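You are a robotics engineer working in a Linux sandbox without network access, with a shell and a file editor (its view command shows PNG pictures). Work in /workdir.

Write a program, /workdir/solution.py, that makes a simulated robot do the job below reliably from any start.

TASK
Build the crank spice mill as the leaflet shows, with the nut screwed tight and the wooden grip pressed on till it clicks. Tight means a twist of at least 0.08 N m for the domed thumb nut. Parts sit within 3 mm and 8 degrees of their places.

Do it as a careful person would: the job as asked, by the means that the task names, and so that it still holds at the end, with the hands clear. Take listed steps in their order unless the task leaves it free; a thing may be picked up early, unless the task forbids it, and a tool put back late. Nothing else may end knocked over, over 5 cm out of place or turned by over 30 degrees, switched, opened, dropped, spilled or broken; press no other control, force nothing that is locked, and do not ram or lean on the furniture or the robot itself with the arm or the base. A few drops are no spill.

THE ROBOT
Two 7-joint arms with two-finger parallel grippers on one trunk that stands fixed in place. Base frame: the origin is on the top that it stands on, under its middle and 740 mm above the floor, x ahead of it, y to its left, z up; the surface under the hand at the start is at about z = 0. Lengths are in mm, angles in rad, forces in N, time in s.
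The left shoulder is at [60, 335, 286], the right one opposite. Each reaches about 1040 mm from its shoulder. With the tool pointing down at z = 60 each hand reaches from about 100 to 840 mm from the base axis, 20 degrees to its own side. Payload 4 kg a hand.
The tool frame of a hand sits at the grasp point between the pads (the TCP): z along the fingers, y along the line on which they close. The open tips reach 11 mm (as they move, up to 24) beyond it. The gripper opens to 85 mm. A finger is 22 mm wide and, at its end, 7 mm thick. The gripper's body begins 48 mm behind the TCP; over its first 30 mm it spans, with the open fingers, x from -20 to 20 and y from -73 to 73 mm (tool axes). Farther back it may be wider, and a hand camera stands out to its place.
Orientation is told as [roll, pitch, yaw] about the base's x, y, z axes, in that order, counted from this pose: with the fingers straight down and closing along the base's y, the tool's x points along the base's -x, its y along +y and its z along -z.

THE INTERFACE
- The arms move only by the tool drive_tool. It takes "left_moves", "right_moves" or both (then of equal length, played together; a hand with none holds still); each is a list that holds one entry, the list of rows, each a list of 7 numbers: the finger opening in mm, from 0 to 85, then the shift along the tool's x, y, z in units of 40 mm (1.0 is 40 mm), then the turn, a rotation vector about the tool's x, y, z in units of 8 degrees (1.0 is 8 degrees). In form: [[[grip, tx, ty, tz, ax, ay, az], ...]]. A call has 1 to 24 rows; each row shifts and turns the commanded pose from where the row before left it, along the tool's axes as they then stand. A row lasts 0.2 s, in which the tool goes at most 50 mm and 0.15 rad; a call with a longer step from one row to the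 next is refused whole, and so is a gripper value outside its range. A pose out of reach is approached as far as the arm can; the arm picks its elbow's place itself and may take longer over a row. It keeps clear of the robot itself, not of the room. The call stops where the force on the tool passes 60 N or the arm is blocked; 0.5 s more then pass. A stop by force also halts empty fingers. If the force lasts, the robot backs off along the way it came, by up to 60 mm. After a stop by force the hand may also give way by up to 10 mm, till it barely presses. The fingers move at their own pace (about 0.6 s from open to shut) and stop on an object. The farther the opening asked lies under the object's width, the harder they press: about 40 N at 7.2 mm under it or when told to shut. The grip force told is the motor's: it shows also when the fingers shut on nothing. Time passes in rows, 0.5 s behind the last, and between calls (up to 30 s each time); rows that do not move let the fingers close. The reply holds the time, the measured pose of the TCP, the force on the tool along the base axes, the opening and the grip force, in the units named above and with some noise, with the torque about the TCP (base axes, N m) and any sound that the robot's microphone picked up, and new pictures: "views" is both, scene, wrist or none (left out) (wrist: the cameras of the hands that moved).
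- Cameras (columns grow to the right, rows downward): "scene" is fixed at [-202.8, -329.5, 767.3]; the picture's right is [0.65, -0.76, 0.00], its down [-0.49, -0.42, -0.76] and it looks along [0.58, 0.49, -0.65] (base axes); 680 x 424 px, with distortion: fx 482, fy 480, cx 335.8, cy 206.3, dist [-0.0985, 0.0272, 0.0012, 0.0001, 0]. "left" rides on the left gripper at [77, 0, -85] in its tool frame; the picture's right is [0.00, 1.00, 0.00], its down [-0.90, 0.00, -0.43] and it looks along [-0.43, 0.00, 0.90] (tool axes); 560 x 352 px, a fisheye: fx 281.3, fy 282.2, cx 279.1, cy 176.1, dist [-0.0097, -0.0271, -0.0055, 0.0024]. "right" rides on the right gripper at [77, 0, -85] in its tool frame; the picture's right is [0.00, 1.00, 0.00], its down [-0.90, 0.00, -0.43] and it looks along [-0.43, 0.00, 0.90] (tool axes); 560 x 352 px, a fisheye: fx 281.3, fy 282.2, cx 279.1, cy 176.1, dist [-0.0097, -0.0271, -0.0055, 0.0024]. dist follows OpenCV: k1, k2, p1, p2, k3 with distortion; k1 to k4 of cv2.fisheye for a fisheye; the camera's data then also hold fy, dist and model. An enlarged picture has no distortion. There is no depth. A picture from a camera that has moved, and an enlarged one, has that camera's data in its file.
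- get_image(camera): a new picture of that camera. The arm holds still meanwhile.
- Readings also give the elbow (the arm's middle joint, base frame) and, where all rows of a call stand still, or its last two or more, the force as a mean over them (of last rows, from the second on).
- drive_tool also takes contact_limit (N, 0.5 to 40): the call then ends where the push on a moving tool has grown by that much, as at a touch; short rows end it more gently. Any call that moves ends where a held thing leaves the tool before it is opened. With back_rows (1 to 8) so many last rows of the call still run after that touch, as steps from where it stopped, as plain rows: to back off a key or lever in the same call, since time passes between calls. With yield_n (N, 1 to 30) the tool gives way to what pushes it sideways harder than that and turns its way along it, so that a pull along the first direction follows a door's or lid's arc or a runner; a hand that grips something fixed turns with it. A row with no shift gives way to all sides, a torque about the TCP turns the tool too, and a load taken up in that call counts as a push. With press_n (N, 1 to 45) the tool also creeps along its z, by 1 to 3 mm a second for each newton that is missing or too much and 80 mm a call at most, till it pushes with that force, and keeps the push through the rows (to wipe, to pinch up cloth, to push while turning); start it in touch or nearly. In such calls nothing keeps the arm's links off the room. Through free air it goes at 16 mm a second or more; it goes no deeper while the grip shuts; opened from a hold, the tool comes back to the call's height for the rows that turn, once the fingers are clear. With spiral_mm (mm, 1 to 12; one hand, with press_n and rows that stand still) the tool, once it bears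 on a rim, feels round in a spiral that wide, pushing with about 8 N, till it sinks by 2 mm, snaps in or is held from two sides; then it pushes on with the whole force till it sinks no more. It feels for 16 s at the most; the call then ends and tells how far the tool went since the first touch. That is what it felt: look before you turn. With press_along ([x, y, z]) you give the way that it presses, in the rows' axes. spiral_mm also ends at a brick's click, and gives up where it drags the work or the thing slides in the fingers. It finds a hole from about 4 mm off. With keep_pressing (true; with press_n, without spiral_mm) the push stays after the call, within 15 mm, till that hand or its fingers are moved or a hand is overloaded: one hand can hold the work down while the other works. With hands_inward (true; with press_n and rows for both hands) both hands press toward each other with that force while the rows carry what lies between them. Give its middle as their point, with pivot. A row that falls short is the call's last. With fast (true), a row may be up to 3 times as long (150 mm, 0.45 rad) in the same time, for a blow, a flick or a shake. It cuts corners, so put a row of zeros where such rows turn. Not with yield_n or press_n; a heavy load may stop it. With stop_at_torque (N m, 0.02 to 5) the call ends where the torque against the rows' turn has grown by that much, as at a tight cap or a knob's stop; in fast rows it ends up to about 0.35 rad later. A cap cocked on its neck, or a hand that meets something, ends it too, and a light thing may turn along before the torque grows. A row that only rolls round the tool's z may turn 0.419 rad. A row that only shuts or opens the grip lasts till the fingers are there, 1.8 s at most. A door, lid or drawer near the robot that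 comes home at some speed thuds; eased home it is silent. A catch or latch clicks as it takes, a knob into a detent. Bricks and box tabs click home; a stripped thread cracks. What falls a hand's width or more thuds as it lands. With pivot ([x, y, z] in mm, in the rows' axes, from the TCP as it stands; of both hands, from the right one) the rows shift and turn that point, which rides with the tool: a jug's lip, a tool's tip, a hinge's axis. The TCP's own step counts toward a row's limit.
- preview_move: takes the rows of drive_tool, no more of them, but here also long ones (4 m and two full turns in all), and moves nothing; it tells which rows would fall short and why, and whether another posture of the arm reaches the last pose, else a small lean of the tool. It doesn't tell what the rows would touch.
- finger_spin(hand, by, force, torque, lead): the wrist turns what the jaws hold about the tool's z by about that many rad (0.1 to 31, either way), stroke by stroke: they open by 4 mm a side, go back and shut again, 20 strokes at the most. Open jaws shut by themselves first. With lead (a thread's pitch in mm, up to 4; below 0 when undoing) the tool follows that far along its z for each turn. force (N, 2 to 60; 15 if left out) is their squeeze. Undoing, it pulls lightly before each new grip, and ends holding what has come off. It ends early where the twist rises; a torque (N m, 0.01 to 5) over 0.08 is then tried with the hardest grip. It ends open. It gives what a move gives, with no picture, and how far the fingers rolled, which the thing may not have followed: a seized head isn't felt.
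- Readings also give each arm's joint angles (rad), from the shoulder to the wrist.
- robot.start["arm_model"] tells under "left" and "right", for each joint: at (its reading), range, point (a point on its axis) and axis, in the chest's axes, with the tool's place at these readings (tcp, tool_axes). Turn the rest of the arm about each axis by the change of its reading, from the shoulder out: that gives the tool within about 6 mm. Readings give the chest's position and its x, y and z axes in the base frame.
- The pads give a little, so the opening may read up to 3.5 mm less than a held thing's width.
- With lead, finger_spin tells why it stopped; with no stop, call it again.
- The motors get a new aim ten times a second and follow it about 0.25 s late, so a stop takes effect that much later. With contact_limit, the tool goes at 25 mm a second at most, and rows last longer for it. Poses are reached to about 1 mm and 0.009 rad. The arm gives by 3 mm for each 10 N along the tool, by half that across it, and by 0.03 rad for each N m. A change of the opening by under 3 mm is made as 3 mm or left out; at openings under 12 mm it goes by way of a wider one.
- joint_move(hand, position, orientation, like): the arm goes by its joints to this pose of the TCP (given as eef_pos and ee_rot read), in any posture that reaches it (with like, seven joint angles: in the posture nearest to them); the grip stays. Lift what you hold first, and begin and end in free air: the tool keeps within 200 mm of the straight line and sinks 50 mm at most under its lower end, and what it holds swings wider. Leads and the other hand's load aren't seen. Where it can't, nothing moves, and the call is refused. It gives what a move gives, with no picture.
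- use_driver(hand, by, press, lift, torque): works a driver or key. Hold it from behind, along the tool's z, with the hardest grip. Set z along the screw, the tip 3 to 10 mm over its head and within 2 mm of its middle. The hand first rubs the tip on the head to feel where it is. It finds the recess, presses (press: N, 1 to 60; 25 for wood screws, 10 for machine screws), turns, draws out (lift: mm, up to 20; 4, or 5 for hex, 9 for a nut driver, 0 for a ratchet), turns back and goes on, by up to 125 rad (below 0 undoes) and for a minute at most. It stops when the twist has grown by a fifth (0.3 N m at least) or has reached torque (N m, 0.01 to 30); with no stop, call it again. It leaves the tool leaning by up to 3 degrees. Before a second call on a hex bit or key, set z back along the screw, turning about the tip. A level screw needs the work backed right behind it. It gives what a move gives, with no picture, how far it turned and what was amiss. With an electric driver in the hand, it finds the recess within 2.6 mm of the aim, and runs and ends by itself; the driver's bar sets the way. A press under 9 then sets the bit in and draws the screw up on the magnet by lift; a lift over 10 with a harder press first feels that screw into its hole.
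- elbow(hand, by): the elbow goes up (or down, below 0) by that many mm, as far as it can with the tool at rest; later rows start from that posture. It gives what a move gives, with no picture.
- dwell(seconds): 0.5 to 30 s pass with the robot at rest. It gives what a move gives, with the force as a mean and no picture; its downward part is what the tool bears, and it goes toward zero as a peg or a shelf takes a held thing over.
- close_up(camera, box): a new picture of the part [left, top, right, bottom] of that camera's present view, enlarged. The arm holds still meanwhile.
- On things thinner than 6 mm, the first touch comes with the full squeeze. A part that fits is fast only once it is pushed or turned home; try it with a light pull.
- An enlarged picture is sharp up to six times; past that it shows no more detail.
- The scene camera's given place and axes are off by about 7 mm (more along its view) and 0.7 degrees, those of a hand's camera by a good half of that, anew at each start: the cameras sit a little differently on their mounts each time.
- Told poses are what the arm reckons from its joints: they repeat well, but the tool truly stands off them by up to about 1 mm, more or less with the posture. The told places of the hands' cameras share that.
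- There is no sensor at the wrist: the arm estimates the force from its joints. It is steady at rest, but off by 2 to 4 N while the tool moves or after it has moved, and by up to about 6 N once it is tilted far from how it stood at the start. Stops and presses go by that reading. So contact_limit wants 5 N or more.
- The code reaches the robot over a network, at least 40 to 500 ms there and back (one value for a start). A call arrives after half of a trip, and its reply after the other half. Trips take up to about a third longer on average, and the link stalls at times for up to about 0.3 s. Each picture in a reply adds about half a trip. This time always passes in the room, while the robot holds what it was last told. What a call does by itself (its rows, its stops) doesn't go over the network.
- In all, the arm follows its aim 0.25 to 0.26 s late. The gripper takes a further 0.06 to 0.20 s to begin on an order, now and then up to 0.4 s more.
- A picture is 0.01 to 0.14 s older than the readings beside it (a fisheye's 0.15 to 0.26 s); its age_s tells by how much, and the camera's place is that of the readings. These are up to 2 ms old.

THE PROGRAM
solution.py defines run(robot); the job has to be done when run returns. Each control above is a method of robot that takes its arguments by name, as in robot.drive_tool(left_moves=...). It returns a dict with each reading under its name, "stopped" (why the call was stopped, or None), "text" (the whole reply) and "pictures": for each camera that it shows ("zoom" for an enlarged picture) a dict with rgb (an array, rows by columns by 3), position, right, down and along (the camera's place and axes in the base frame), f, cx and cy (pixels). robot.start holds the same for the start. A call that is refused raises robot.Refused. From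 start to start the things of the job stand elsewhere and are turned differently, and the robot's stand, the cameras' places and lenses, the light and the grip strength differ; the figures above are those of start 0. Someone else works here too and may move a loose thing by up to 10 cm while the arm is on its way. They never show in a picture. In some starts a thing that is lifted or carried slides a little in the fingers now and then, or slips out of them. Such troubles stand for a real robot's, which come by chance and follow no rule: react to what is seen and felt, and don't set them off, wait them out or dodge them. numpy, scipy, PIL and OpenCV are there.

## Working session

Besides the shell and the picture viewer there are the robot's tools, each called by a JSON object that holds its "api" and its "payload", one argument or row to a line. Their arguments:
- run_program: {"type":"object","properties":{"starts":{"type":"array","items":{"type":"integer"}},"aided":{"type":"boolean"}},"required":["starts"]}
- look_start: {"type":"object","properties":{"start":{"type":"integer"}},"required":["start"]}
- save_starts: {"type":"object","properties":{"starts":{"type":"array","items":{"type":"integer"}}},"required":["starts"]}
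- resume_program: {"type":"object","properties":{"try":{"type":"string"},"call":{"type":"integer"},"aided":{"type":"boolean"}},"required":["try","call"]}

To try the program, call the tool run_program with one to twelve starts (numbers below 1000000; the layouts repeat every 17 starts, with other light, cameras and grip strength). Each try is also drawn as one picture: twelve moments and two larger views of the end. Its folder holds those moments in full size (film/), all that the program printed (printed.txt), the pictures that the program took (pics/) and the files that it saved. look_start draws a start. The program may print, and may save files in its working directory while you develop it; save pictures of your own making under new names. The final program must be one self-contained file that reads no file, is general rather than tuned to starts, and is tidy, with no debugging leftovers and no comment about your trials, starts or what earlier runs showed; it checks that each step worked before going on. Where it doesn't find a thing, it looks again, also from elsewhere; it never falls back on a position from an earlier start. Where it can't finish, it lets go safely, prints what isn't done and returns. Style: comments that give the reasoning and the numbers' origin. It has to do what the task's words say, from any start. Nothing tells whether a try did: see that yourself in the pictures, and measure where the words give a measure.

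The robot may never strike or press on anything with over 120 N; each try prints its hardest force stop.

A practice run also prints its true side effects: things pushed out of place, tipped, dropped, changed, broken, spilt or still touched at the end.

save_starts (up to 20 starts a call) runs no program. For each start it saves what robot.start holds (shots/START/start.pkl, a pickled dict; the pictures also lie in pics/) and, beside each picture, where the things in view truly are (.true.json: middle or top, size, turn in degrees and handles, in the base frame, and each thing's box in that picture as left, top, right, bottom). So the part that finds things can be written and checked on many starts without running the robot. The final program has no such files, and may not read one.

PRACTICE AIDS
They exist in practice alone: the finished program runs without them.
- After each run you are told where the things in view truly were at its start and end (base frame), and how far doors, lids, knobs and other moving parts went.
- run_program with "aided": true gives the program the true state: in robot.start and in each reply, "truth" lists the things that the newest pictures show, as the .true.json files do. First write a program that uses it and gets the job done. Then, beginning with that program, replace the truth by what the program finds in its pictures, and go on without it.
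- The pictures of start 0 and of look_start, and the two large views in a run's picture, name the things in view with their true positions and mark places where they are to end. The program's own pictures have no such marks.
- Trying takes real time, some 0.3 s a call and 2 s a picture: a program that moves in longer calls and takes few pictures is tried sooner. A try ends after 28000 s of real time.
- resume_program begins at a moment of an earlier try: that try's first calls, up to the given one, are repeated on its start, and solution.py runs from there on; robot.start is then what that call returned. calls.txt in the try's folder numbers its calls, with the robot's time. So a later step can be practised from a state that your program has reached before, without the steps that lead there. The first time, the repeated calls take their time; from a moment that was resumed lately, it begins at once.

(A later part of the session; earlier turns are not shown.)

```bash
cd /workdir/dev; cat p1_frames.py p2_view.py p3_shape.py
```

```text
import collections
import functools
import itertools

import cv2
import numpy as np
from scipy.optimize import least_squares
from scipy.spatial.transform import Rotation

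# ======================================================================================
# Frames. A pose is a 4 x 4 matrix; lengths are in mm and angles in rad.
# ======================================================================================

UP = np.array([0.0, 0.0, 1.0])
FINGERS_DOWN = np.diag([-1.0, 1.0, -1.0])  # the tool's axes at roll = pitch = yaw = 0


class Trouble(Exception):
    """A step didn't work out. The text says what was seen or felt."""


def pose(rotation=None, place=(0, 0, 0)):
    matrix = np.eye(4)
    if rotation is not None:
        matrix[:3, :3] = rotation
    matrix[:3, 3] = place
    return matrix


def inverse(frame):
    return pose(frame[:3, :3].T, -frame[:3, :3].T @ frame[:3, 3])


def carry(frame, points):
    """Points given in a frame, told in that frame's parent."""
    return np.asarray(points, float) @ frame[:3, :3].T + frame[:3, 3]


def shifted(frame, by):
    return pose(frame[:3, :3], frame[:3, 3] + by)


def turn(vector):
    return Rotation.from_rotvec(np.array(vector, float)).as_matrix()


def turn_vector(rotation):
    return Rotation.from_matrix(rotation).as_rotvec()


def about_z(angle):
    return turn([0, 0, angle])


def unit(vectors):
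    vectors = np.asarray(vectors, float)
    return vectors / (np.linalg.norm(vectors, axis=-1, keepdims=True) + 1e-12)


def wrap(angle, period=2 * np.pi):
    return (angle + period / 2) % period - period / 2


def heading(vector):
    return np.arctan2(vector[1], vector[0])


def level(angle):
    """The level unit vector with that heading."""
    return np.array([np.cos(angle), np.sin(angle), 0.0])


def angle_between(a, b):
    return np.arctan2(np.linalg.norm(np.cross(a, b)), np.dot(a, b))


def angle_about(axis, a, b):
    """The signed angle from direction a to direction b, both square to the axis."""
    return np.arctan2(np.cross(a, b) @ axis, np.dot(a, b))


def turn_onto(a, b):
    """The shortest turn that takes direction a to direction b."""
    return turn(unit(np.cross(a, b)) * angle_between(a, b))


def downward(yaw, lean=0.0):
    """Tool axes with the fingers down, then leant about the line on which they close.
    A lean below 0 swings the fingertips ahead, away from the camera's side."""
    return about_z(yaw) @ turn([0, lean, 0]) @ FINGERS_DOWN


def blend(a, b, share):
    between = turn_vector(a[:3, :3].T @ b[:3, :3])
    return pose(a[:3, :3] @ turn(share * between), a[:3, 3] + share * (b[:3, 3] - a[:3, 3]))


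def circle(count):
    return np.arange(count) * 2 * np.pi / count


def ball(centre, radius):
    """Six points that span a ball."""
    return centre + radius * np.vstack([np.eye(3), -np.eye(3)])


def tilt(frame):
    return angle_between(frame[:3, 2], UP)


def gap(a, b):
    """How far two poses are apart, as (mm, rad)."""
    return (np.linalg.norm(a[:3, 3] - b[:3, 3]),
            np.linalg.norm(turn_vector(a[:3, :3].T @ b[:3, :3])))


# ======================================================================================
# Pictures
# ======================================================================================

def told_camera(picture):
    axes = np.stack([picture["right"], picture["down"], picture["along"]], axis=1)
    return pose(Rotation.from_matrix(axes).as_matrix(), picture["position"])


class View:
    """A picture with its lens and its place. A hand camera's place is reckoned from the
    tool's pose and the arm's mount, so that a later calibration improves old views too."""

    def __init__(self, picture, arm=None):
        self.rgb = np.ascontiguousarray(picture["rgb"])
        self.focal = np.array([picture["f"], picture.get("fy", picture["f"])], float)
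        self.centre = np.array([picture["cx"], picture["cy"]], float)
        self.lens = picture.get("model")
        self.dist = picture.get("dist")
        self.size = np.array(self.rgb.shape[1::-1])
        self.told = told_camera(picture)
        self.arm = arm
        self.tool = arm.pose if arm else None
        self.opening = arm.width if arm else None

    @property
    def camera(self):
        return self.tool @ self.arm.mount if self.arm else self.told

    def project(self, points):
        """Pixels of points of the base frame."""
        return self.pixels(carry(inverse(self.camera), points))

    def pixels(self, points):
        """Pixels of points of the camera's frame, by OpenCV's lens models."""
        across, depth = points[..., :2], points[..., 2:]
        if self.lens == "fisheye":
            radius = np.linalg.norm(across, axis=-1, keepdims=True) + 1e-9
            angle = np.minimum(np.arctan2(radius, depth), 1.5)
            flat = across / radius * angle * np.polyval([*self.dist[::-1], 1], angle ** 2)
        else:
            flat = across / np.maximum(depth, 1e-3)
            if self.lens:
                k1, k2, p1, p2, k3 = self.dist
                x, y = flat[..., :1], flat[..., 1:]
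                r2 = x * x + y * y
                skew = np.concatenate([2 * p1 * x * y + p2 * (r2 + 2 * x * x),
                                       2 * p2 * x * y + p1 * (r2 + 2 * y * y)], axis=-1)
                flat = flat * np.polyval([k3, k2, k1, 1], r2) + skew
        return flat * self.focal + self.centre

    def rays(self, pixels):
        """Unit rays in the camera's frame, for a fisheye or an enlarged picture."""
        flat = (np.asarray(pixels, float) - self.centre) / self.focal
        if self.lens != "fisheye":
            return unit(np.concatenate([flat, np.ones_like(flat[..., :1])], axis=-1))
        radius = angle = np.linalg.norm(flat, axis=-1, keepdims=True) + 1e-9
        for _ in range(10):
            angle = radius / np.polyval([*self.dist[::-1], 1], angle ** 2)
        return np.concatenate([flat / radius * np.sin(angle), np.cos(angle)], axis=-1)

    def shows(self, pixels, margin=2):
        inside = np.all((pixels >= margin) & (pixels <= self.size - 1 - margin), axis=-1)
        if self.lens == "fisheye":  # its corners are black beyond about 1 rad off the axis
            inside &= np.linalg.norm((pixels - self.centre) / self.focal, axis=-1) < 0.97
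        return inside


def sample(image, pixels):
    """An image's values at an array of pixel places with two leading axes."""
    pixels = pixels.astype(np.float32)
    return cv2.remap(image, pixels[..., 0], pixels[..., 1], cv2.INTER_LINEAR,
                     borderMode=cv2.BORDER_REPLICATE)


# ======================================================================================
# Shapes: solids that tell which of their edges a camera can see
# ======================================================================================

SKIN = 0.25  # solids count as this much thinner, so that they don't hide their own edges


def line_edge(a, b, spacing):
    """Rows of (point, direction) along a straight edge, short of its corners."""
    a, b = np.array(a, float), np.array(b, float)
    count = max(2, int(np.linalg.norm(b - a) / spacing))
    points = a + np.outer((np.arange(count) + 0.5) / count, b - a)
    return np.hstack([points, np.tile(unit(b - a), (count, 1))])


def ring_edge(radius, height, count):
    angle = circle(count)
    cos, sin, zero = np.cos(angle), np.sin(angle), np.zeros(count)
    return np.stack([radius * cos, radius * sin, zero + height, -sin, cos, zero], axis=1)


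class Box:
    """A block, given by its extent along x, y and z."""

    def __init__(self, x, y, z):
        self.low, self.high = np.sort(np.array([x, y, z], float), axis=1).T
        self.corners = np.array(list(itertools.product(*zip(self.low, self.high))))

    def holds(self, points, skin=SKIN):
        inside = np.abs(points - (self.low + self.high) / 2) < (self.high - self.low) / 2 - skin
        return inside[..., 0] & inside[..., 1] & inside[..., 2]

    def distance(self, points):
        outside = np.maximum(self.low - points, points - self.high)
        return np.linalg.norm(np.maximum(outside, 0), axis=-1) + np.minimum(outside.max(-1), 0)

    def crossed(self, points, eye):
        """Whether the block lies between each point and the eye."""
        ends = (np.array([self.low, self.high])[:, None] - points) / (eye - points + 1e-9)
        enter, leave = ends.min(axis=0).max(axis=-1), ends.max(axis=0).min(axis=-1)
        return (enter < leave) & (leave > 0) & (enter < 1)

    def edges(self, _eye, spacing):
        found = []
        for axis in range(3):
            for picks in ((0, 0), (0, 1), (1, 0), (1, 1)):
                a = np.where(np.insert(picks, axis, 0), self.high, self.low)
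                b = np.where(np.insert(picks, axis, 1), self.high, self.low)
                found.append(line_edge(a, b, spacing))
        return np.vstack(found)

    def surface(self, spacing):
        ticks = [np.linspace(a, b, int(np.ceil((b - a) / spacing)) + 1)
                 for a, b in zip(self.low, self.high)]
        points = np.stack(np.meshgrid(*ticks), axis=-1).reshape(-1, 3)
        return points[~self.holds(points)]


class Lathe:
    """A turned solid: its section as (radius, height) corners, counter-clockwise."""

    GRID = 10  # cells to the mm in the table of what is inside

    def __init__(self, section):
        self.section = np.array(section, float)
        self.origin = np.array([-1.0, self.section[:, 1].min() - 1])
        cells = np.round((self.section - self.origin) * self.GRID).astype(np.int32)
        cells[self.section[:, 0] == 0, 0] = 0
        filled = cv2.fillPoly(np.zeros(cells.max(axis=0)[::-1] + self.GRID, np.uint8), [cells], 1)
        self.depth = (cv2.distanceTransform(filled, cv2.DIST_L2, 3)
                      - cv2.distanceTransform(1 - filled, cv2.DIST_L2, 3)) / self.GRID

    def holds(self, points, skin=SKIN):
        column = (np.hypot(points[..., 0], points[..., 1]) - self.origin[0]) * self.GRID
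        row = (points[..., 2] - self.origin[1]) * self.GRID
        return self.depth[np.clip(row, 0, self.depth.shape[0] - 1).astype(int),
                          np.clip(column, 0, self.depth.shape[1] - 1).astype(int)] > skin

    def edges(self, eye, spacing):
        """Sharp corners, and the outline where the surface turns away from the eye."""
        sides = np.roll(self.section, -1, axis=0) - self.section
        normals = unit(sides[:, ::-1] * [1, -1])
        found = []
        for k, (radius, height) in enumerate(self.section):
            if radius > 0:
                ring = ring_edge(radius, height, int(np.clip(2 * np.pi * radius / spacing, 16, 96)))
                if normals[k - 1] @ normals[k] > np.cos(0.55):  # too blunt to show by itself
                    sight = np.stack([ring[:, :2] @ eye[:2] / radius - radius,
                                      eye[2] - ring[:, 2]], axis=1)
                    ring = ring[(sight @ normals[k - 1]) * (sight @ normals[k]) < 0]
                found.append(ring)
            outward, upward = normals[k]
            if outward > 0.05 and np.linalg.norm(sides[k]) > 1.5:
                cosine = (radius - upward * (eye[2] - height) / outward) / np.hypot(*eye[:2] + 1e-9)
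                for sign in (-1, 1) if abs(cosine) < 0.97 else ():
                    ray = level(heading(eye) + sign * np.arccos(cosine))
                    far = self.section[k] + sides[k]
                    found.append(line_edge(radius * ray + height * UP, far[0] * ray + far[1] * UP,
                                           spacing))
        return np.vstack(found)

    def surface(self, spacing):
        rings = []
        for a, b in zip(self.section, np.roll(self.section, -1, axis=0)):
            for radius, height in np.linspace(a, b, int(np.linalg.norm(b - a) / spacing) + 2)[:-1]:
                rings.append(ring_edge(radius, height, int(2 * np.pi * radius / spacing) + 4))
        return np.vstack(rings)[:, :3]


class Placed:
    """A solid that is shifted or turned within its shape."""

    def __init__(self, solid, place, rotation=None):
        self.solid, self.frame = solid, pose(rotation, place)

    def holds(self, points, skin=SKIN):
        return self.solid.holds(carry(inverse(self.frame), points), skin)

    def edges(self, eye, spacing):
        found = self.solid.edges(carry(inverse(self.frame), eye), spacing)
        return np.hstack([carry(self.frame, found[:, :3]), found[:, 3:] @ self.frame[:3, :3].T])

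    def surface(self, spacing):
        return carry(self.frame, self.solid.surface(spacing))


class Shape:
    """Solids less hollows. `grain` is how far the real edges stray from these (mm)."""

    def __init__(self, solids, hollows=(), spacing=2.0, grain=0.15):
        self.solids, self.hollows = list(solids), list(hollows)
        self.spacing, self.grain = spacing, grain
        cloud = np.vstack([piece.surface(5.0) for piece in self.solids + self.hollows])
        self.cloud = cloud[self.holds(cloud, -SKIN) & ~self.holds(cloud)]
        self.low, self.high = self.cloud.min(axis=0), self.cloud.max(axis=0)
        self.middle = (self.low + self.high) / 2
        self.reach = np.linalg.norm(self.cloud - self.middle, axis=1).max()

    def holds(self, points, skin=SKIN):
        inside = np.any([piece.holds(points, skin) for piece in self.solids], axis=0)
        for piece in self.hollows:
            inside &= ~piece.holds(points, -skin)
        return inside

    def top(self):
        """Points on the faces that show from above, a little in from their edges."""
        ticks = [np.arange(a, b, step) for a, b, step in zip(self.low, self.high, (2, 2, 0.5))]
        grid = np.stack(np.meshgrid(*ticks), axis=-1)[:, :, ::-1]
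        inside = self.holds(grid, 0.6)
        return grid[(*np.indices(inside.shape[:2]), inside.argmax(axis=2))][inside.any(axis=2)]

    def hides(self, points, eye):
        """Whether the shape lies between each point and the eye (all in the shape's frame)."""
        sight = unit(eye - points)
        nearest = np.einsum("ij,ij->i", self.middle - points, sight)
        aside = np.linalg.norm(points + nearest[:, None] * sight - self.middle, axis=1)
        near = (aside < self.reach) & (nearest > -self.reach)
        steps = np.maximum(nearest[near] - self.reach, 0.5)[:, None] + np.linspace(
            0, 2 * self.reach, int(min(self.reach * 2.5, 90)))
        hidden = np.zeros(len(points), bool)
        hidden[near] = self.holds(points[near, None] + steps[..., None] * sight[near, None]).any(1)
        return hidden

    def edges(self, eye):
        """Rows of (point, direction) on the edges that show from the eye."""
        return self.edges_from(tuple(np.round(eye / 5) * 5 + 0.1))  # 5 mm change next to nothing

    @functools.lru_cache(maxsize=400)
    def edges_from(self, eye):
        eye = np.array(eye)
        found = np.vstack([piece.edges(eye, self.spacing) for piece in self.solids + self.hollows])
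        found = found[self.holds(found[:, :3], -SKIN) & ~self.holds(found[:, :3])]
        return found[~self.hides(found[:, :3], eye)]


def tip_reach(opening):
    """How far the fingertips stand beyond the TCP: they swing on links 57 mm long, from
    11 mm when open to 24 mm when nearly shut."""
    return np.sqrt(57.0 ** 2 - (opening / 2 - 6.5) ** 2) - 33.3


@functools.lru_cache(maxsize=200)
def gripper(opening):
    """The gripper as blocks in the tool's frame, measured in pictures from the other hand.
    First come the wrist, the block behind it and the camera, which its own camera can't see."""
    tip, half = tip_reach(opening), opening / 2
    blocks = [Box((-44, 44), (-44, 44), (-340, -98)), Box((-70, -35), (-19, 19), (-130, -83)),
              Box((35, 98), (-22, 22), (-130, -82)), Box((-20, 20), (-43, 43), (-100, -48))]
    links = np.linspace((half, half + 32, tip - 42), (0, 63 + 0.1 * opening, -70 - 0.3 * opening), 5)
    for side in (-1, 1):
        blocks += [Box((-11, 11), (side * half, side * (half + 7)), (tip - 38, tip)),
                   Box((-8, 8), (side * half, side * (half + 14)), (tip - 45, tip - 6))]
        for lower, upper in zip(links, links[1:]):
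            blocks.append(Box((-16, 16), (side * upper[0], side * max(lower[1], upper[1])),
                              (lower[2], upper[2])))
    return blocks
```

```bash
cd /workdir/dev; cat p4_fit.py p5_chart.py
```

```text
# ======================================================================================
# Fitting a shape to the edges in pictures
# ======================================================================================

SLIDE, SWIVEL, LIFT, TILT = (0, 1), (5,), (2,), (3, 4)  # the six freedoms, by their index
VIEW_SLACK = 0.35  # mm by which single views may disagree, as the told poses are a little off
COMPASS = np.arange(12) * np.pi / 12
MOUNT_SWAY = (5, 5, 5, 0.01, 0.01, 0.01)  # a hand camera's told place is off by 4 mm, 0.4 degrees


def tones(view):
    """The picture on a scale on which edges are about as strong in shade as in light."""
    if not hasattr(view, "tones"):
        view.tones = np.log(view.rgb.astype(np.float32) + 25)
    return view.tones


def visible_edges(shape, frame, view, others=()):
    """Points and directions (base frame) of the shape's edges that the view shows."""
    eye = view.camera[:3, 3]
    edges = shape.edges(carry(inverse(frame), eye))
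    points, directions = carry(frame, edges[:, :3]), edges[:, 3:] @ frame[:3, :3].T
    keep = view.shows(view.project(points), 4)
    keep &= np.linalg.norm(np.cross(directions, unit(points - eye)), axis=1) > 0.2
    if view.arm:
        local = carry(inverse(view.tool), points)
        for block in gripper(view.opening)[3:]:
            keep &= ~block.crossed(local, view.arm.mount[:3, 3])
    for other, place in others:
        into = inverse(place)
        keep &= ~other.hides(carry(into, points), carry(into, eye))
    return points[keep], directions[keep]


class Edges:
    """The steps in brightness or colour that a view shows across a set of model edges."""

    def __init__(self, view, points, directions, span):
        self.view, self.points = view, points
        pixels = view.project(points)
        along = unit(view.project(points + 0.2 * directions) - pixels)
        across = along[:, ::-1] * [1, -1]
        # How many pixels an edge moves across itself for a mm along each base axis.
        self.rate = np.stack([np.sum((view.project(points + axis) - pixels) * across, axis=1)
                              for axis in np.eye(3) * 0.1], axis=1) / 0.1
        self.scale = np.linalg.norm(self.rate, axis=1) + 1e-6
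        self.rate /= self.scale[:, None]
        self.across = across
        reach = int(np.clip(span * np.median(self.scale), 4, 70)) + 3
        steps = np.arange(-reach, reach + 1)
        lines = pixels[:, None] + steps[None, :, None] * across[:, None]
        profile = sum(sample(tones(view), lines + side * along[:, None]) for side in (-2, 0, 2)) / 3
        slope = cv2.sepFilter2D(profile, -1, np.array([-1, -2, 0, 2, 1]) / 8, np.ones(1))
        strength = np.sqrt(np.mean(slope ** 2, axis=2)) * view.shows(lines)
        before, middle, after = strength[:, 1:-3], strength[:, 2:-2], strength[:, 3:-1]
        peak = (middle > before) & (middle >= after)
        fine = 0.5 * (before - after) / np.minimum(before - 2 * middle + after, -1e-9)
        self.offsets = (steps[2:-2] + np.where(peak, fine, 0)) / self.scale[:, None]
        # Grain and wood figure stay near 0.005 a pixel; real edges reach 0.03 and more.
        self.weights = peak * middle ** 2 / (middle ** 2 + 0.016 ** 2)

    def rates(self, pivot, axes):
        """How far each edge moves across itself for a shift along, and a turn about, the axes."""
        return np.hstack([self.rate @ axes, np.cross(self.points - pivot, self.rate) @ axes])

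    def match(self, moved, width):
        """For edges moved across by so many mm: the gap to the likeliest step, and its weight."""
        width = np.maximum(width, 0.7 / self.scale)[:, None]
        gaps = self.offsets - moved[:, None]
        likely = self.weights * np.exp(-0.5 * (gaps / width) ** 2)
        best = np.arange(len(gaps)), likely.argmax(axis=1)
        return gaps[best], likely[best]

    def share(self, weights):
        """The share of the edges that is borne out, in the direction where that is least:
        the long lines of a rim or of the wood's figure don't pass for a whole thing."""
        facing = (self.across @ [np.cos(COMPASS), np.sin(COMPASS)]) ** 2 + 0.02
        return np.min(weights @ facing / (facing.sum(axis=0) + 2))  # a few points prove little


class Fit:
    """A shape's fitted pose, with the share of its edges that each view bears out."""

    def __init__(self, frame, shares, counts):
        self.frame, self.shares = frame, np.array(shares)
        self.count = int(np.sum(counts))
        self.share = float(np.average(shares, weights=np.add(counts, 1e-6))) if shares else 0.0


def fit(shape, frame, views, free, doubt=2.0, others=(), axes=None, sway=None, calibrate=()):
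    """Move a shape from a pose that is some `doubt` mm off until its edges meet those in the
    views. `free` lists the freedoms, along and about `axes` (the base's if left out); `sway`
    tells how far each may be expected to go (mm or rad). The camera mounts of the arms in
    `calibrate` are fitted as well."""
    axes = np.eye(3) if axes is None else axes
    free = list(free)
    sway = np.array([20, 20, 20, 0.5, 0.5, 1.0] if sway is None else sway, float)[free]
    # The unknowns: the freedoms, six for each mount, and a small shift of each view.
    mounts = {arm: len(free) + 6 * k + np.arange(6) for k, arm in enumerate(calibrate)}
    kept = len(free) + 6 * len(mounts)
    stiffness = np.concatenate([sway, np.tile(MOUNT_SWAY, len(mounts)),
                                np.full(3 * len(views), VIEW_SLACK)]) ** -2.0
    total = np.zeros(len(stiffness))
    widths = [max(doubt * 0.55 ** k, shape.grain) for k in range(9)
              if doubt * 0.55 ** (k - 1) > shape.grain] + [shape.grain]
    shares, counts = [], []
    for width in widths:
        pivot = carry(frame, shape.middle)
        sets = []
        for k, view in enumerate(views):
            points, directions = visible_edges(shape, frame, view, others)
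            if len(points) < 6:
                continue
            edges = Edges(view, points, directions, 3.5 * width + 1)
            effect = np.zeros((len(points), len(stiffness)))
            effect[:, :len(free)] = edges.rates(pivot, axes)[:, free]
            if view.arm in mounts:
                effect[:, mounts[view.arm]] = -edges.rates(view.camera[:3, 3], view.camera[:3, :3])
            effect[:, kept + 3 * k:kept + 3 * k + 3] = edges.rate * (len(views) > 1)
            sets.append((edges, effect))
        taken = total * (np.arange(len(total)) < kept)  # what frame and mounts already hold
        for _ in range(6):
            normal, pull = np.diag(stiffness), -stiffness * total
            shares, counts = [], []
            for edges, effect in sets:
                gaps, weights = edges.match(effect @ (total - taken), width)
                shares.append(edges.share(weights))
                counts.append(len(weights))
                # Neighbouring points share their errors: about four count as one.
                weights = weights / (4 * np.maximum(width, 0.7 / edges.scale) ** 2)
                normal = normal + effect.T @ (effect * weights[:, None])
                pull = pull + effect.T @ (gaps * weights)
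            total = total + np.linalg.solve(normal, pull)
        change, step = total - taken, np.zeros(6)
        step[free] = change[:len(free)]
        frame = pose(turn(axes @ step[3:]), pivot + axes @ step[:3]) @ shifted(frame, -pivot)
        for arm, columns in mounts.items():
            arm.mount = arm.mount @ pose(turn(change[columns[3:]]), change[columns[:3]])
    return Fit(frame, shares, counts)


# ======================================================================================
# Searching the bench for a shape
# ======================================================================================

def clear_pixels(view):
    """1 where a view shows the room, 0 outside its field and on its own gripper."""
    if not hasattr(view, "clear"):
        grid = np.stack(np.meshgrid(*map(np.arange, view.size)), axis=-1)
        view.clear = view.shows(grid, 4).astype(np.float32)
        for block in gripper(view.opening)[3:] if view.arm else ():
            outline = view.project(carry(view.tool, block.surface(20.0))).astype(np.int32)
            cv2.fillConvexPoly(view.clear, cv2.convexHull(outline), 0)
        view.clear = cv2.erode(view.clear, np.ones((9, 9)))
    return view.clear


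class Chart:
    """Views laid over each other on level planes. Only the edges that lie at a plane's own
    height fall together there, so matching a thing plane by plane also tests its height."""

    CELL = 1.5  # mm; about what a pixel spans from the height of the survey
    RISE = 4.0  # mm between planes
    TOP = 90.0  # higher edges lie too near the cameras to be in several views
    MESH = 8  # the lens model is worked out for every eighth cell, and interpolated

    def __init__(self, views, low, high):
        self.views, self.low = list(views), np.array(low, float)
        knots = [np.arange(a, b, self.CELL * self.MESH) + self.CELL * (self.MESH - 1) / 2
                 for a, b in zip(low, high)]
        self.mesh = np.stack([*np.meshgrid(*knots), np.zeros([len(k) for k in knots[::-1]])], -1)
        self.planes = {}

    def plane(self, height):
        """The edges on a plane, as two channels: the cosine and sine of twice the heading
        of the step across them, which makes light-to-dark and dark-to-light the same."""
        if height not in self.planes:
            edges, weights = 0, 0
            for view in self.views:
                sight = view.camera[:3, 3] - self.mesh - height * UP
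                steep = unit(sight)[..., 2:] ** 4  # slanting views blur and hide more
                fine = cv2.resize(np.concatenate([view.project(self.mesh + height * UP), steep], -1)
                                  .astype(np.float32), None, fx=self.MESH, fy=self.MESH)
                weight = sample(clear_pixels(view), fine) * fine[..., 2]
                image = sample(tones(view), fine)
                dx, dy = (cv2.Sobel(image, -1, *order, scale=1 / 8) for order in ((1, 0), (0, 1)))
                mean = np.full((1, 3), 1 / 3)
                cos, sin = cv2.transform(dx * dx - dy * dy, mean), cv2.transform(2 * dx * dy, mean)
                gain = weight / (cv2.magnitude(cos, sin) + 0.025 ** 2)
                edges, weights = edges + cv2.merge([cos * gain, sin * gain]), weights + weight
            self.planes[height] = edges / (weights[..., None] + 0.02)
        return self.planes[height]

    def guesses(self, shape, stances, period):
        """Likely poses of a shape as (score, frame), the best first. The stances tell how it
        may lie on the bench; it looks the same after a turn by `period` (0 if it is round)."""
        pool = int(np.clip(shape.reach / 22, 1, 3))  # large things are sought on coarser cells
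        cell, margin = pool * self.CELL, int(shape.reach / (pool * self.CELL)) + 1

        @functools.cache
        def pooled(height):
            small = cv2.resize(self.plane(height), None, fx=1 / pool, fy=1 / pool,
                               interpolation=cv2.INTER_AREA)
            return [np.pad(channel, margin) for channel in cv2.split(small)]

        def scores(frame):
            edges = shape.edges(carry(inverse(frame), 600 * UP))
            points, directions = carry(frame, edges[:, :3]), edges[:, 3:] @ frame[:3, :3].T
            lying = np.flatnonzero((np.abs(directions[:, 2]) < 0.92) & (points[:, 2] < self.TOP))
            lying = lying[::len(lying) // 90 + 1]
            total = 0
            for point, direction in zip(points[lying], directions[lying]):
                cos, sin = pooled(round(point[2] / self.RISE) * self.RISE)
                column, row = np.round(point[:2] / cell).astype(int) + margin
                window = np.s_[row:row + len(cos) - 2 * margin,
                               column:column + len(cos[0]) - 2 * margin]
                twice = 2 * heading(direction) + np.pi
                total += cv2.addWeighted(cos[window], np.cos(twice), sin[window], np.sin(twice), 0)
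            return total / len(lying)

        tried = [pose(about_z(yaw)) @ shifted(stance, carry(stance, shape.middle) * [-1, -1, 0])
                 for stance in stances for yaw in np.arange(0, period or 0.01, 2.5 / margin)]
        best, which = -1, 0
        for k, score in enumerate(map(scores, tried)):
            best, which = np.maximum(score, best), np.where(score > best, k, which)
        peaks = np.argwhere((best >= cv2.dilate(best, np.ones((7, 7)))) & (best > 0.1))
        for row, column in sorted(peaks, key=lambda peak: -best[tuple(peak)])[:150]:
            place = self.low + np.array([column, row]) * cell + (cell - self.CELL) / 2
            yield float(best[row, column]), shifted(tried[which[row, column]], [*place, 0])
```

```bash
cd /workdir/dev; cat p6_arm.py p7_parts.py
```

```text
# ======================================================================================
# Arms
# ======================================================================================

ROW_MM, ROW_RAD = 40.0, np.radians(8)  # the units of a row of drive_tool
MOST_ROWS = 24
UPPER_ARM, FOREARM, HAND = 421.0, 314.0, 310.0  # between the joints' points in arm_model
NOMINAL_MOUNT = pose(np.array([[0, -0.9024, -0.431], [1, 0, 0], [0, -0.431, 0.9024]]),
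                     [77, 0, -85])
WIDE_OPEN = 85.0


class Rig:
    """The robot with its latest readings."""

    def __init__(self, robot):
        self.robot = robot
        self.reading = robot.start
        self.left, self.right = Arm(self, "left"), Arm(self, "right")
        self.arms = (self.left, self.right)
        self.heard = ""  # what the microphone picked up since this was last cleared

    def call(self, control, **arguments):
        try:
            self.reading = getattr(self.robot, control)(**arguments)
        except self.robot.Refused as refusal:
            raise Trouble(f"{control} was refused: {refusal}") from refusal
        self.heard += "".join(line for line in self.reading["text"].splitlines()
                              if line.startswith("heard"))
        return self.reading

    def other(self, arm):
        return self.right if arm is self.left else self.left


class Arm:
    """One arm, its gripper and its camera."""

    def __init__(self, rig, side):
        self.rig, self.side = rig, side
        model = rig.robot.start["arm_model"][side]
        self.shoulder = np.add(rig.reading["chest position"], [*model["point"][0][:2], 0])
        # The left arm's turning joints count the other way round.
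        self.mirror = np.where(np.arange(7) % 2, 1.0, np.sign(model["axis"][0][2]))
        self.mount = NOMINAL_MOUNT.copy()  # the camera in the tool's frame
        self.aim = self.pose  # rows count from the commanded pose, so it is kept track of
        self.opening = min(WIDE_OPEN, self.width)
        self.load = None  # what it holds
        self.needed = False  # whether it has to stay where it is

    def read(self, name):
        return np.array(self.rig.reading[f"{self.side}_{name}"], float)

    @property
    def pose(self):
        axes = Rotation.from_euler("xyz", self.read("ee_rot")).as_matrix() @ FINGERS_DOWN
        return pose(axes, self.read("eef_pos"))

    @property
    def width(self):
        return float(self.read("grip_width"))

    # ---------------------------------------------------------------- reach

    def posture(self, tool):
        """The joint angles for a tool pose with the elbow straight up, as the right arm
        counts them, and the distance from shoulder to wrist. The last angle, the roll, is 0
        with the camera on the side away from the shoulder."""
        fingers = tool[:3, 2]
        span = tool[:3, 3] - HAND * fingers - self.shoulder
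        stretch = np.linalg.norm(span)
        at_wrist, at_shoulder = (
            np.arccos(np.clip((stretch ** 2 + a ** 2 - b ** 2) / (2 * stretch * a), -1, 1))
            for a, b in ((FOREARM, UPPER_ARM), (UPPER_ARM, FOREARM)))
        sideways = level(heading(span) + np.pi / 2)
        forearm = turn(sideways * at_wrist) @ unit(span)
        hinge = unit(np.cross(forearm, fingers))
        hinge = hinge if hinge @ sideways >= 0 else -hinge
        return np.array([heading(span), angle_between(UP, span) - at_shoulder, 0.0,
                         at_wrist + at_shoulder, angle_about(-forearm, sideways, hinge),
                         angle_about(hinge, forearm, fingers),
                         angle_about(-fingers, -hinge, tool[:3, 1])]), stretch

    def strain(self, tool):
        """0 well inside the joints' ranges, 1 or more at their ends. The elbow's range gives
        stretches of 244 to 735 mm; the wrist bends by 2.04 and rolls by 3.05 rad."""
        joints, stretch = self.posture(tool)
        return max(0.0, (310 - stretch) / 55, (stretch - 670) / 57, (abs(joints[5]) - 1.6) / 0.4,
                   (abs(joints[6]) - 2.1) / 0.7)

    def routes(self, start, goal):
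        """Lists of poses from start to goal: straight or round the shoulder, with the hand
        turning either way."""
        a, b = start[:3, 3] - self.shoulder, goal[:3, 3] - self.shoulder
        short = wrap(heading(goal[:3, 1]) - heading(start[:3, 1]))
        for spin in (short, short - np.copysign(2 * np.pi, short)):
            unspun = pose(about_z(-spin) @ goal[:3, :3], goal[:3, 3])
            distance, angle = gap(start, unspun)
            shares = np.linspace(0, 1, int(max(distance / 30, (angle + abs(spin)) / 0.2)) + 2)[1:]
            for bow in (0.0, 0.5, 1.0):
                route = []
                for share in shares:
                    straight = blend(start, unspun, share)
                    radius = (1 - share) * np.hypot(*a[:2]) + share * np.hypot(*b[:2])
                    arc = radius * level(heading(a) + share * wrap(heading(b) - heading(a)))
                    aside = (self.shoulder + arc - straight[:3, 3]) * [1, 1, 0]
                    route.append(pose(about_z(share * spin) @ straight[:3, :3],
                                      straight[:3, 3] + bow * aside))
                yield route

    # ---------------------------------------------------------------- moves

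    def rows_to(self, goals, step, turn_step):
        """Rows, and the pose after each, that lead through the goals in straight lines."""
        rows, here = [], self.aim
        for goal in goals:
            distance, angle = gap(here, goal)
            count = int(max(1, np.ceil(distance / step), np.ceil(angle / turn_step)))
            start = here
            for k in range(1, count + 1):
                there = blend(start, goal, k / count)
                change = inverse(here) @ there
                numbers = [self.opening, *change[:3, 3] / ROW_MM,
                           *turn_vector(change[:3, :3]) / ROW_RAD]
                rows.append(([float(number) for number in numbers], there))
                here = there
        return rows

    def drive(self, *goals, step=35.0, turn_step=0.13, rest=0, **options):
        """Go through the goals; `rest` rows more let the arm come to a stand. Returns why
        the move was stopped, or None."""
        rows = self.rows_to(list(goals) + [goals[-1]] * rest, step, turn_step)
        for first in range(0, len(rows), MOST_ROWS):
            part = rows[first:first + MOST_ROWS]
            moves = {f"{self.side}_moves": [[row for row, _ in part]]}
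            stopped = self.rig.call("drive_tool", **moves, **options)["stopped"]
            self.aim = part[-1][1]
            if stopped:
                self.aim = self.pose
                return stopped
        return None

    def go(self, *goals, **options):
        """A move through free air, which has to arrive."""
        self.arrived(goals[-1], self.drive(*goals, **options))

    def arrived(self, goal, stopped):
        distance, angle = gap(self.pose, goal)
        if stopped or distance > 5 or angle > 0.04:
            self.aim = self.pose
            raise Trouble(f"the {self.side} hand fell {distance:.0f} mm and {angle:.2f} rad "
                          f"short ({stopped or 'out of reach'})")

    def settle(self, goal, within=0.25, tries=5):
        """The joints stick by up to 1 mm; the readings show that, so aim off against it."""
        for _ in range(tries):
            distance, angle = gap(self.pose, goal)
            if distance < within and angle < 0.006:
                return
            here = self.pose
            axes = blend(pose(), pose(goal[:3, :3] @ here[:3, :3].T), 0.7)[:3, :3]
            self.drive(pose(axes @ self.aim[:3, :3],
                            self.aim[:3, 3] + 0.7 * (goal[:3, 3] - here[:3, 3])), rest=1)

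    def swing(self, goal):
        """Go by the joints, and arrive with the elbow straight up."""
        like = self.posture(goal)[0] * self.mirror
        angles = Rotation.from_matrix(goal[:3, :3] @ FINGERS_DOWN).as_euler("xyz")
        stopped = self.rig.call("joint_move", hand=self.side, position=goal[:3, 3].tolist(),
                                orientation=angles.tolist(), like=like.tolist())["stopped"]
        self.aim = goal
        self.arrived(goal, stopped)

    def jaws(self, opening):
        self.opening = float(np.clip(opening, 0, WIDE_OPEN))
        self.drive(self.aim)

    # ---------------------------------------------------------------- looks

    def snap(self):
        return View(self.rig.robot.get_image(camera=self.side)["pictures"][self.side], self)

    def zoom(self, points):
        """An enlarged picture of the patch that holds these points."""
        whole = View(self.rig.robot.start["pictures"][self.side], self)
        pixels = whole.project(points)
        low, high = pixels.min(axis=0), pixels.max(axis=0)
        half = max(np.max(high - low) / 2, 32)  # a smaller patch would show no more detail
        corners = np.clip((low + high) / 2 + [[-half], [half]], 0, whole.size)
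        if np.min(corners[1] - corners[0]) < 24:
            return self.snap()
        box = np.round(corners).astype(int).ravel().tolist()
        return View(self.rig.robot.close_up(camera=self.side, box=box)["pictures"]["zoom"], self)

    def looking_at(self, point, height, yaw, slant, lean):
        """The tool pose from which the camera sees a point from that height above it, along a
        line that is `slant` off the vertical."""
        axes = downward(yaw, lean)
        eye = point + height * (UP - np.tan(slant) * level(yaw))
        return pose(axes, eye - axes @ self.mount[:3, 3])

    def easy_yaw(self, point):
        """The yaw at which the wrist is in the middle of its roll over a point."""
        return heading(self.shoulder - point)


# ======================================================================================
# The things on the bench. All sizes were measured in enlarged pictures. A thing's frame
# stands in the middle of its foot, with z up.
# ======================================================================================

def square(half, low, high):
    return Box((-half, half), (-half, half), (low, high))


def rod(radius, low, high, chamfer=0.0):
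    top = [(radius, high - chamfer), (radius - chamfer, high)] if chamfer else [(radius, high)]
    return Lathe([(0, low), (radius, low), *top, (0, high)])


def washer(radius, height):
    """A part that slides on the 8 mm shaft: a 9 mm hole and chamfers of 1 mm."""
    return Lathe([(4.5, 1), (5.5, 0), (radius - 1, 0), (radius, 1), (radius, height - 1),
                  (radius - 1, height), (5.5, height), (4.5, height - 1)])


def tray(width, rim, rests=()):
    """Of a tray only the rim and the rests show edges; its walls slope into its floor."""
    bars = [Box((-width / 2, width / 2), (side * 150, side * 147), (rim - 1.5, rim)) for side in (-1, 1)]
    bars += [Box((side * width / 2, side * (width / 2 - 3)), (-150, 150), (rim - 1.5, rim))
             for side in (-1, 1)]
    blocks = [Box((x - 3.5, x + 3.5), (85, 116), (TRAY_FLOOR, 12.5)) for x in rests]
    return Shape(bars + blocks, spacing=8.0, grain=0.8)


TRAY_FLOOR = 4.0
TRAYS = ("burr tray", "crank tray")
FURNITURE = (*TRAYS, "leaflet")
SPINDLE_TOP = 146.6
PIN = np.array([78.0, 0.0, 24.0])  # the tip of the crank's pin
CRANK_PIN = Placed(Lathe([(0, 5.7), (3, 5.7), (3, 22), (1.9, 24), (0, 24)]), [PIN[0], 0, 0])
SPINDLE_END = [square(2.95, 125.5, 135.8), rod(2.5, 135.8, SPINDLE_TOP, 1)]
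KNOB = Lathe([(0, 7.6), (3.7, 7.6), (3.7, 16), (6, 16), (7.8, 18), (7.8, 24), (6, 26), (0, 26)])
SHAPES = {
    # The drawer's mouth is on the body's -y side.
    "body": Shape([square(62, 0, 12), square(50, 12, 76), square(54, 76, 86)],
                  [rod(20.4, 76, 86), Box((-40, 40), (-50, 40), (12, 47.4)), square(40, 47.4, 76)],
                  spacing=3.0),
    # The drawer's frame stands at the back face of its front plate; it slides in along y.
    "drawer": Shape([Box((-39, 39), (0, 86), (0, 31.4)), Box((-43.8, 43.8), (-7.6, 0), (0, 38.8)),
                     Placed(KNOB, [0, 0, 20], turn([np.pi / 2, 0, 0]))],
                    [Box((-35.2, 35.2), (0, 82), (4, 31.4))], spacing=3.0, grain=0.3),
    "ring burr": Shape([Lathe([(15, 0), (19.8, 0), (19.8, 18), (26, 18), (26, 29.2), (25.2, 30),
                               (15.8, 30), (15, 29.2)])]),
    "spindle": Shape([rod(3, 0, 10), Lathe([(0, 10), (13.3, 10), (13.3, 18), (5.5, 39), (0, 39)]),
                      rod(4, 39, 125.5, 1), *SPINDLE_END]),
    "hopper": Shape([Lathe([(27, 0), (29.8, 0), (29.8, 11.5), (46, 39.5), (46, 49.2), (45.2, 50),
                            (43.7, 50), (43.7, 40), (27, 12)])], spacing=3.0),
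    "cover": Shape([Lathe([(4.5, 0), (42, 0), (42, 6), (46, 6), (46, 8), (12, 14.2), (12, 25.2),
                           (11.2, 26), (5.3, 26), (4.5, 25.2)])], spacing=3.0),
    "collar": Shape([washer(9, 12)], spacing=1.0),
    "setting ring": Shape([washer(17.6, 10)], spacing=1.5, grain=0.25),
    # The crank's frame stands under its eye, with x toward the pin.
    "crank": Shape([square(8.9, 0, 8), Box((8.9, 85.8), (-5.8, 5.8), (0.3, 5.7)), CRANK_PIN],
                   [square(3.4, 0, 8)], spacing=1.5, grain=0.2),
    "nut": Shape([Lathe([(0, 0), (11.6, 0), (11.6, 11.5), (11.1, 12.5), (9, 17.3), (5, 20), (0, 20)])],
                 spacing=1.0, grain=0.25),
    "grip": Shape([Lathe([(0, 0), (8.8, 0), (13, 8.4), (14, 19.4), (13.1, 26.4), (8, 32), (0, 33)])],
                  spacing=1.5, grain=0.25),
    "burr tray": tray(230, 16),
    "crank tray": tray(200, 13, rests=(-19.5, 34.5)),
    # The leaflet's frame stands under the middle of its lower edge; it leans back along y.
    "leaflet": Shape([Placed(Box((-210, 210), (0, 3), (0, 297)), [0, 0, 0], turn([-0.47, 0, 0]))],
                     spacing=10.0, grain=1.5),
}

# After what turn about its z a thing looks the same again. Those left out are round.
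PERIODS = {"body": np.pi / 2, "drawer": 2 * np.pi, "crank": 2 * np.pi, "burr tray": np.pi,
           "crank tray": np.pi, "leaflet": np.pi}

# Green less blue, in tones, as the least and the most. Steel measures 0.03 to 0.26, pale
# wood 0.29 to 0.45 and brass 0.40 to 0.83; the rest is room for the light's colour.
STEEL, WOOD, BRASS = (-0.15, 0.29), (0.22, 0.56), (0.33, 1.2)
HUES = {"drawer": WOOD, "grip": WOOD, "hopper": BRASS, "setting ring": BRASS, "nut": BRASS,
        "ring burr": STEEL, "cover": STEEL, "collar": STEEL, "crank": STEEL}
```

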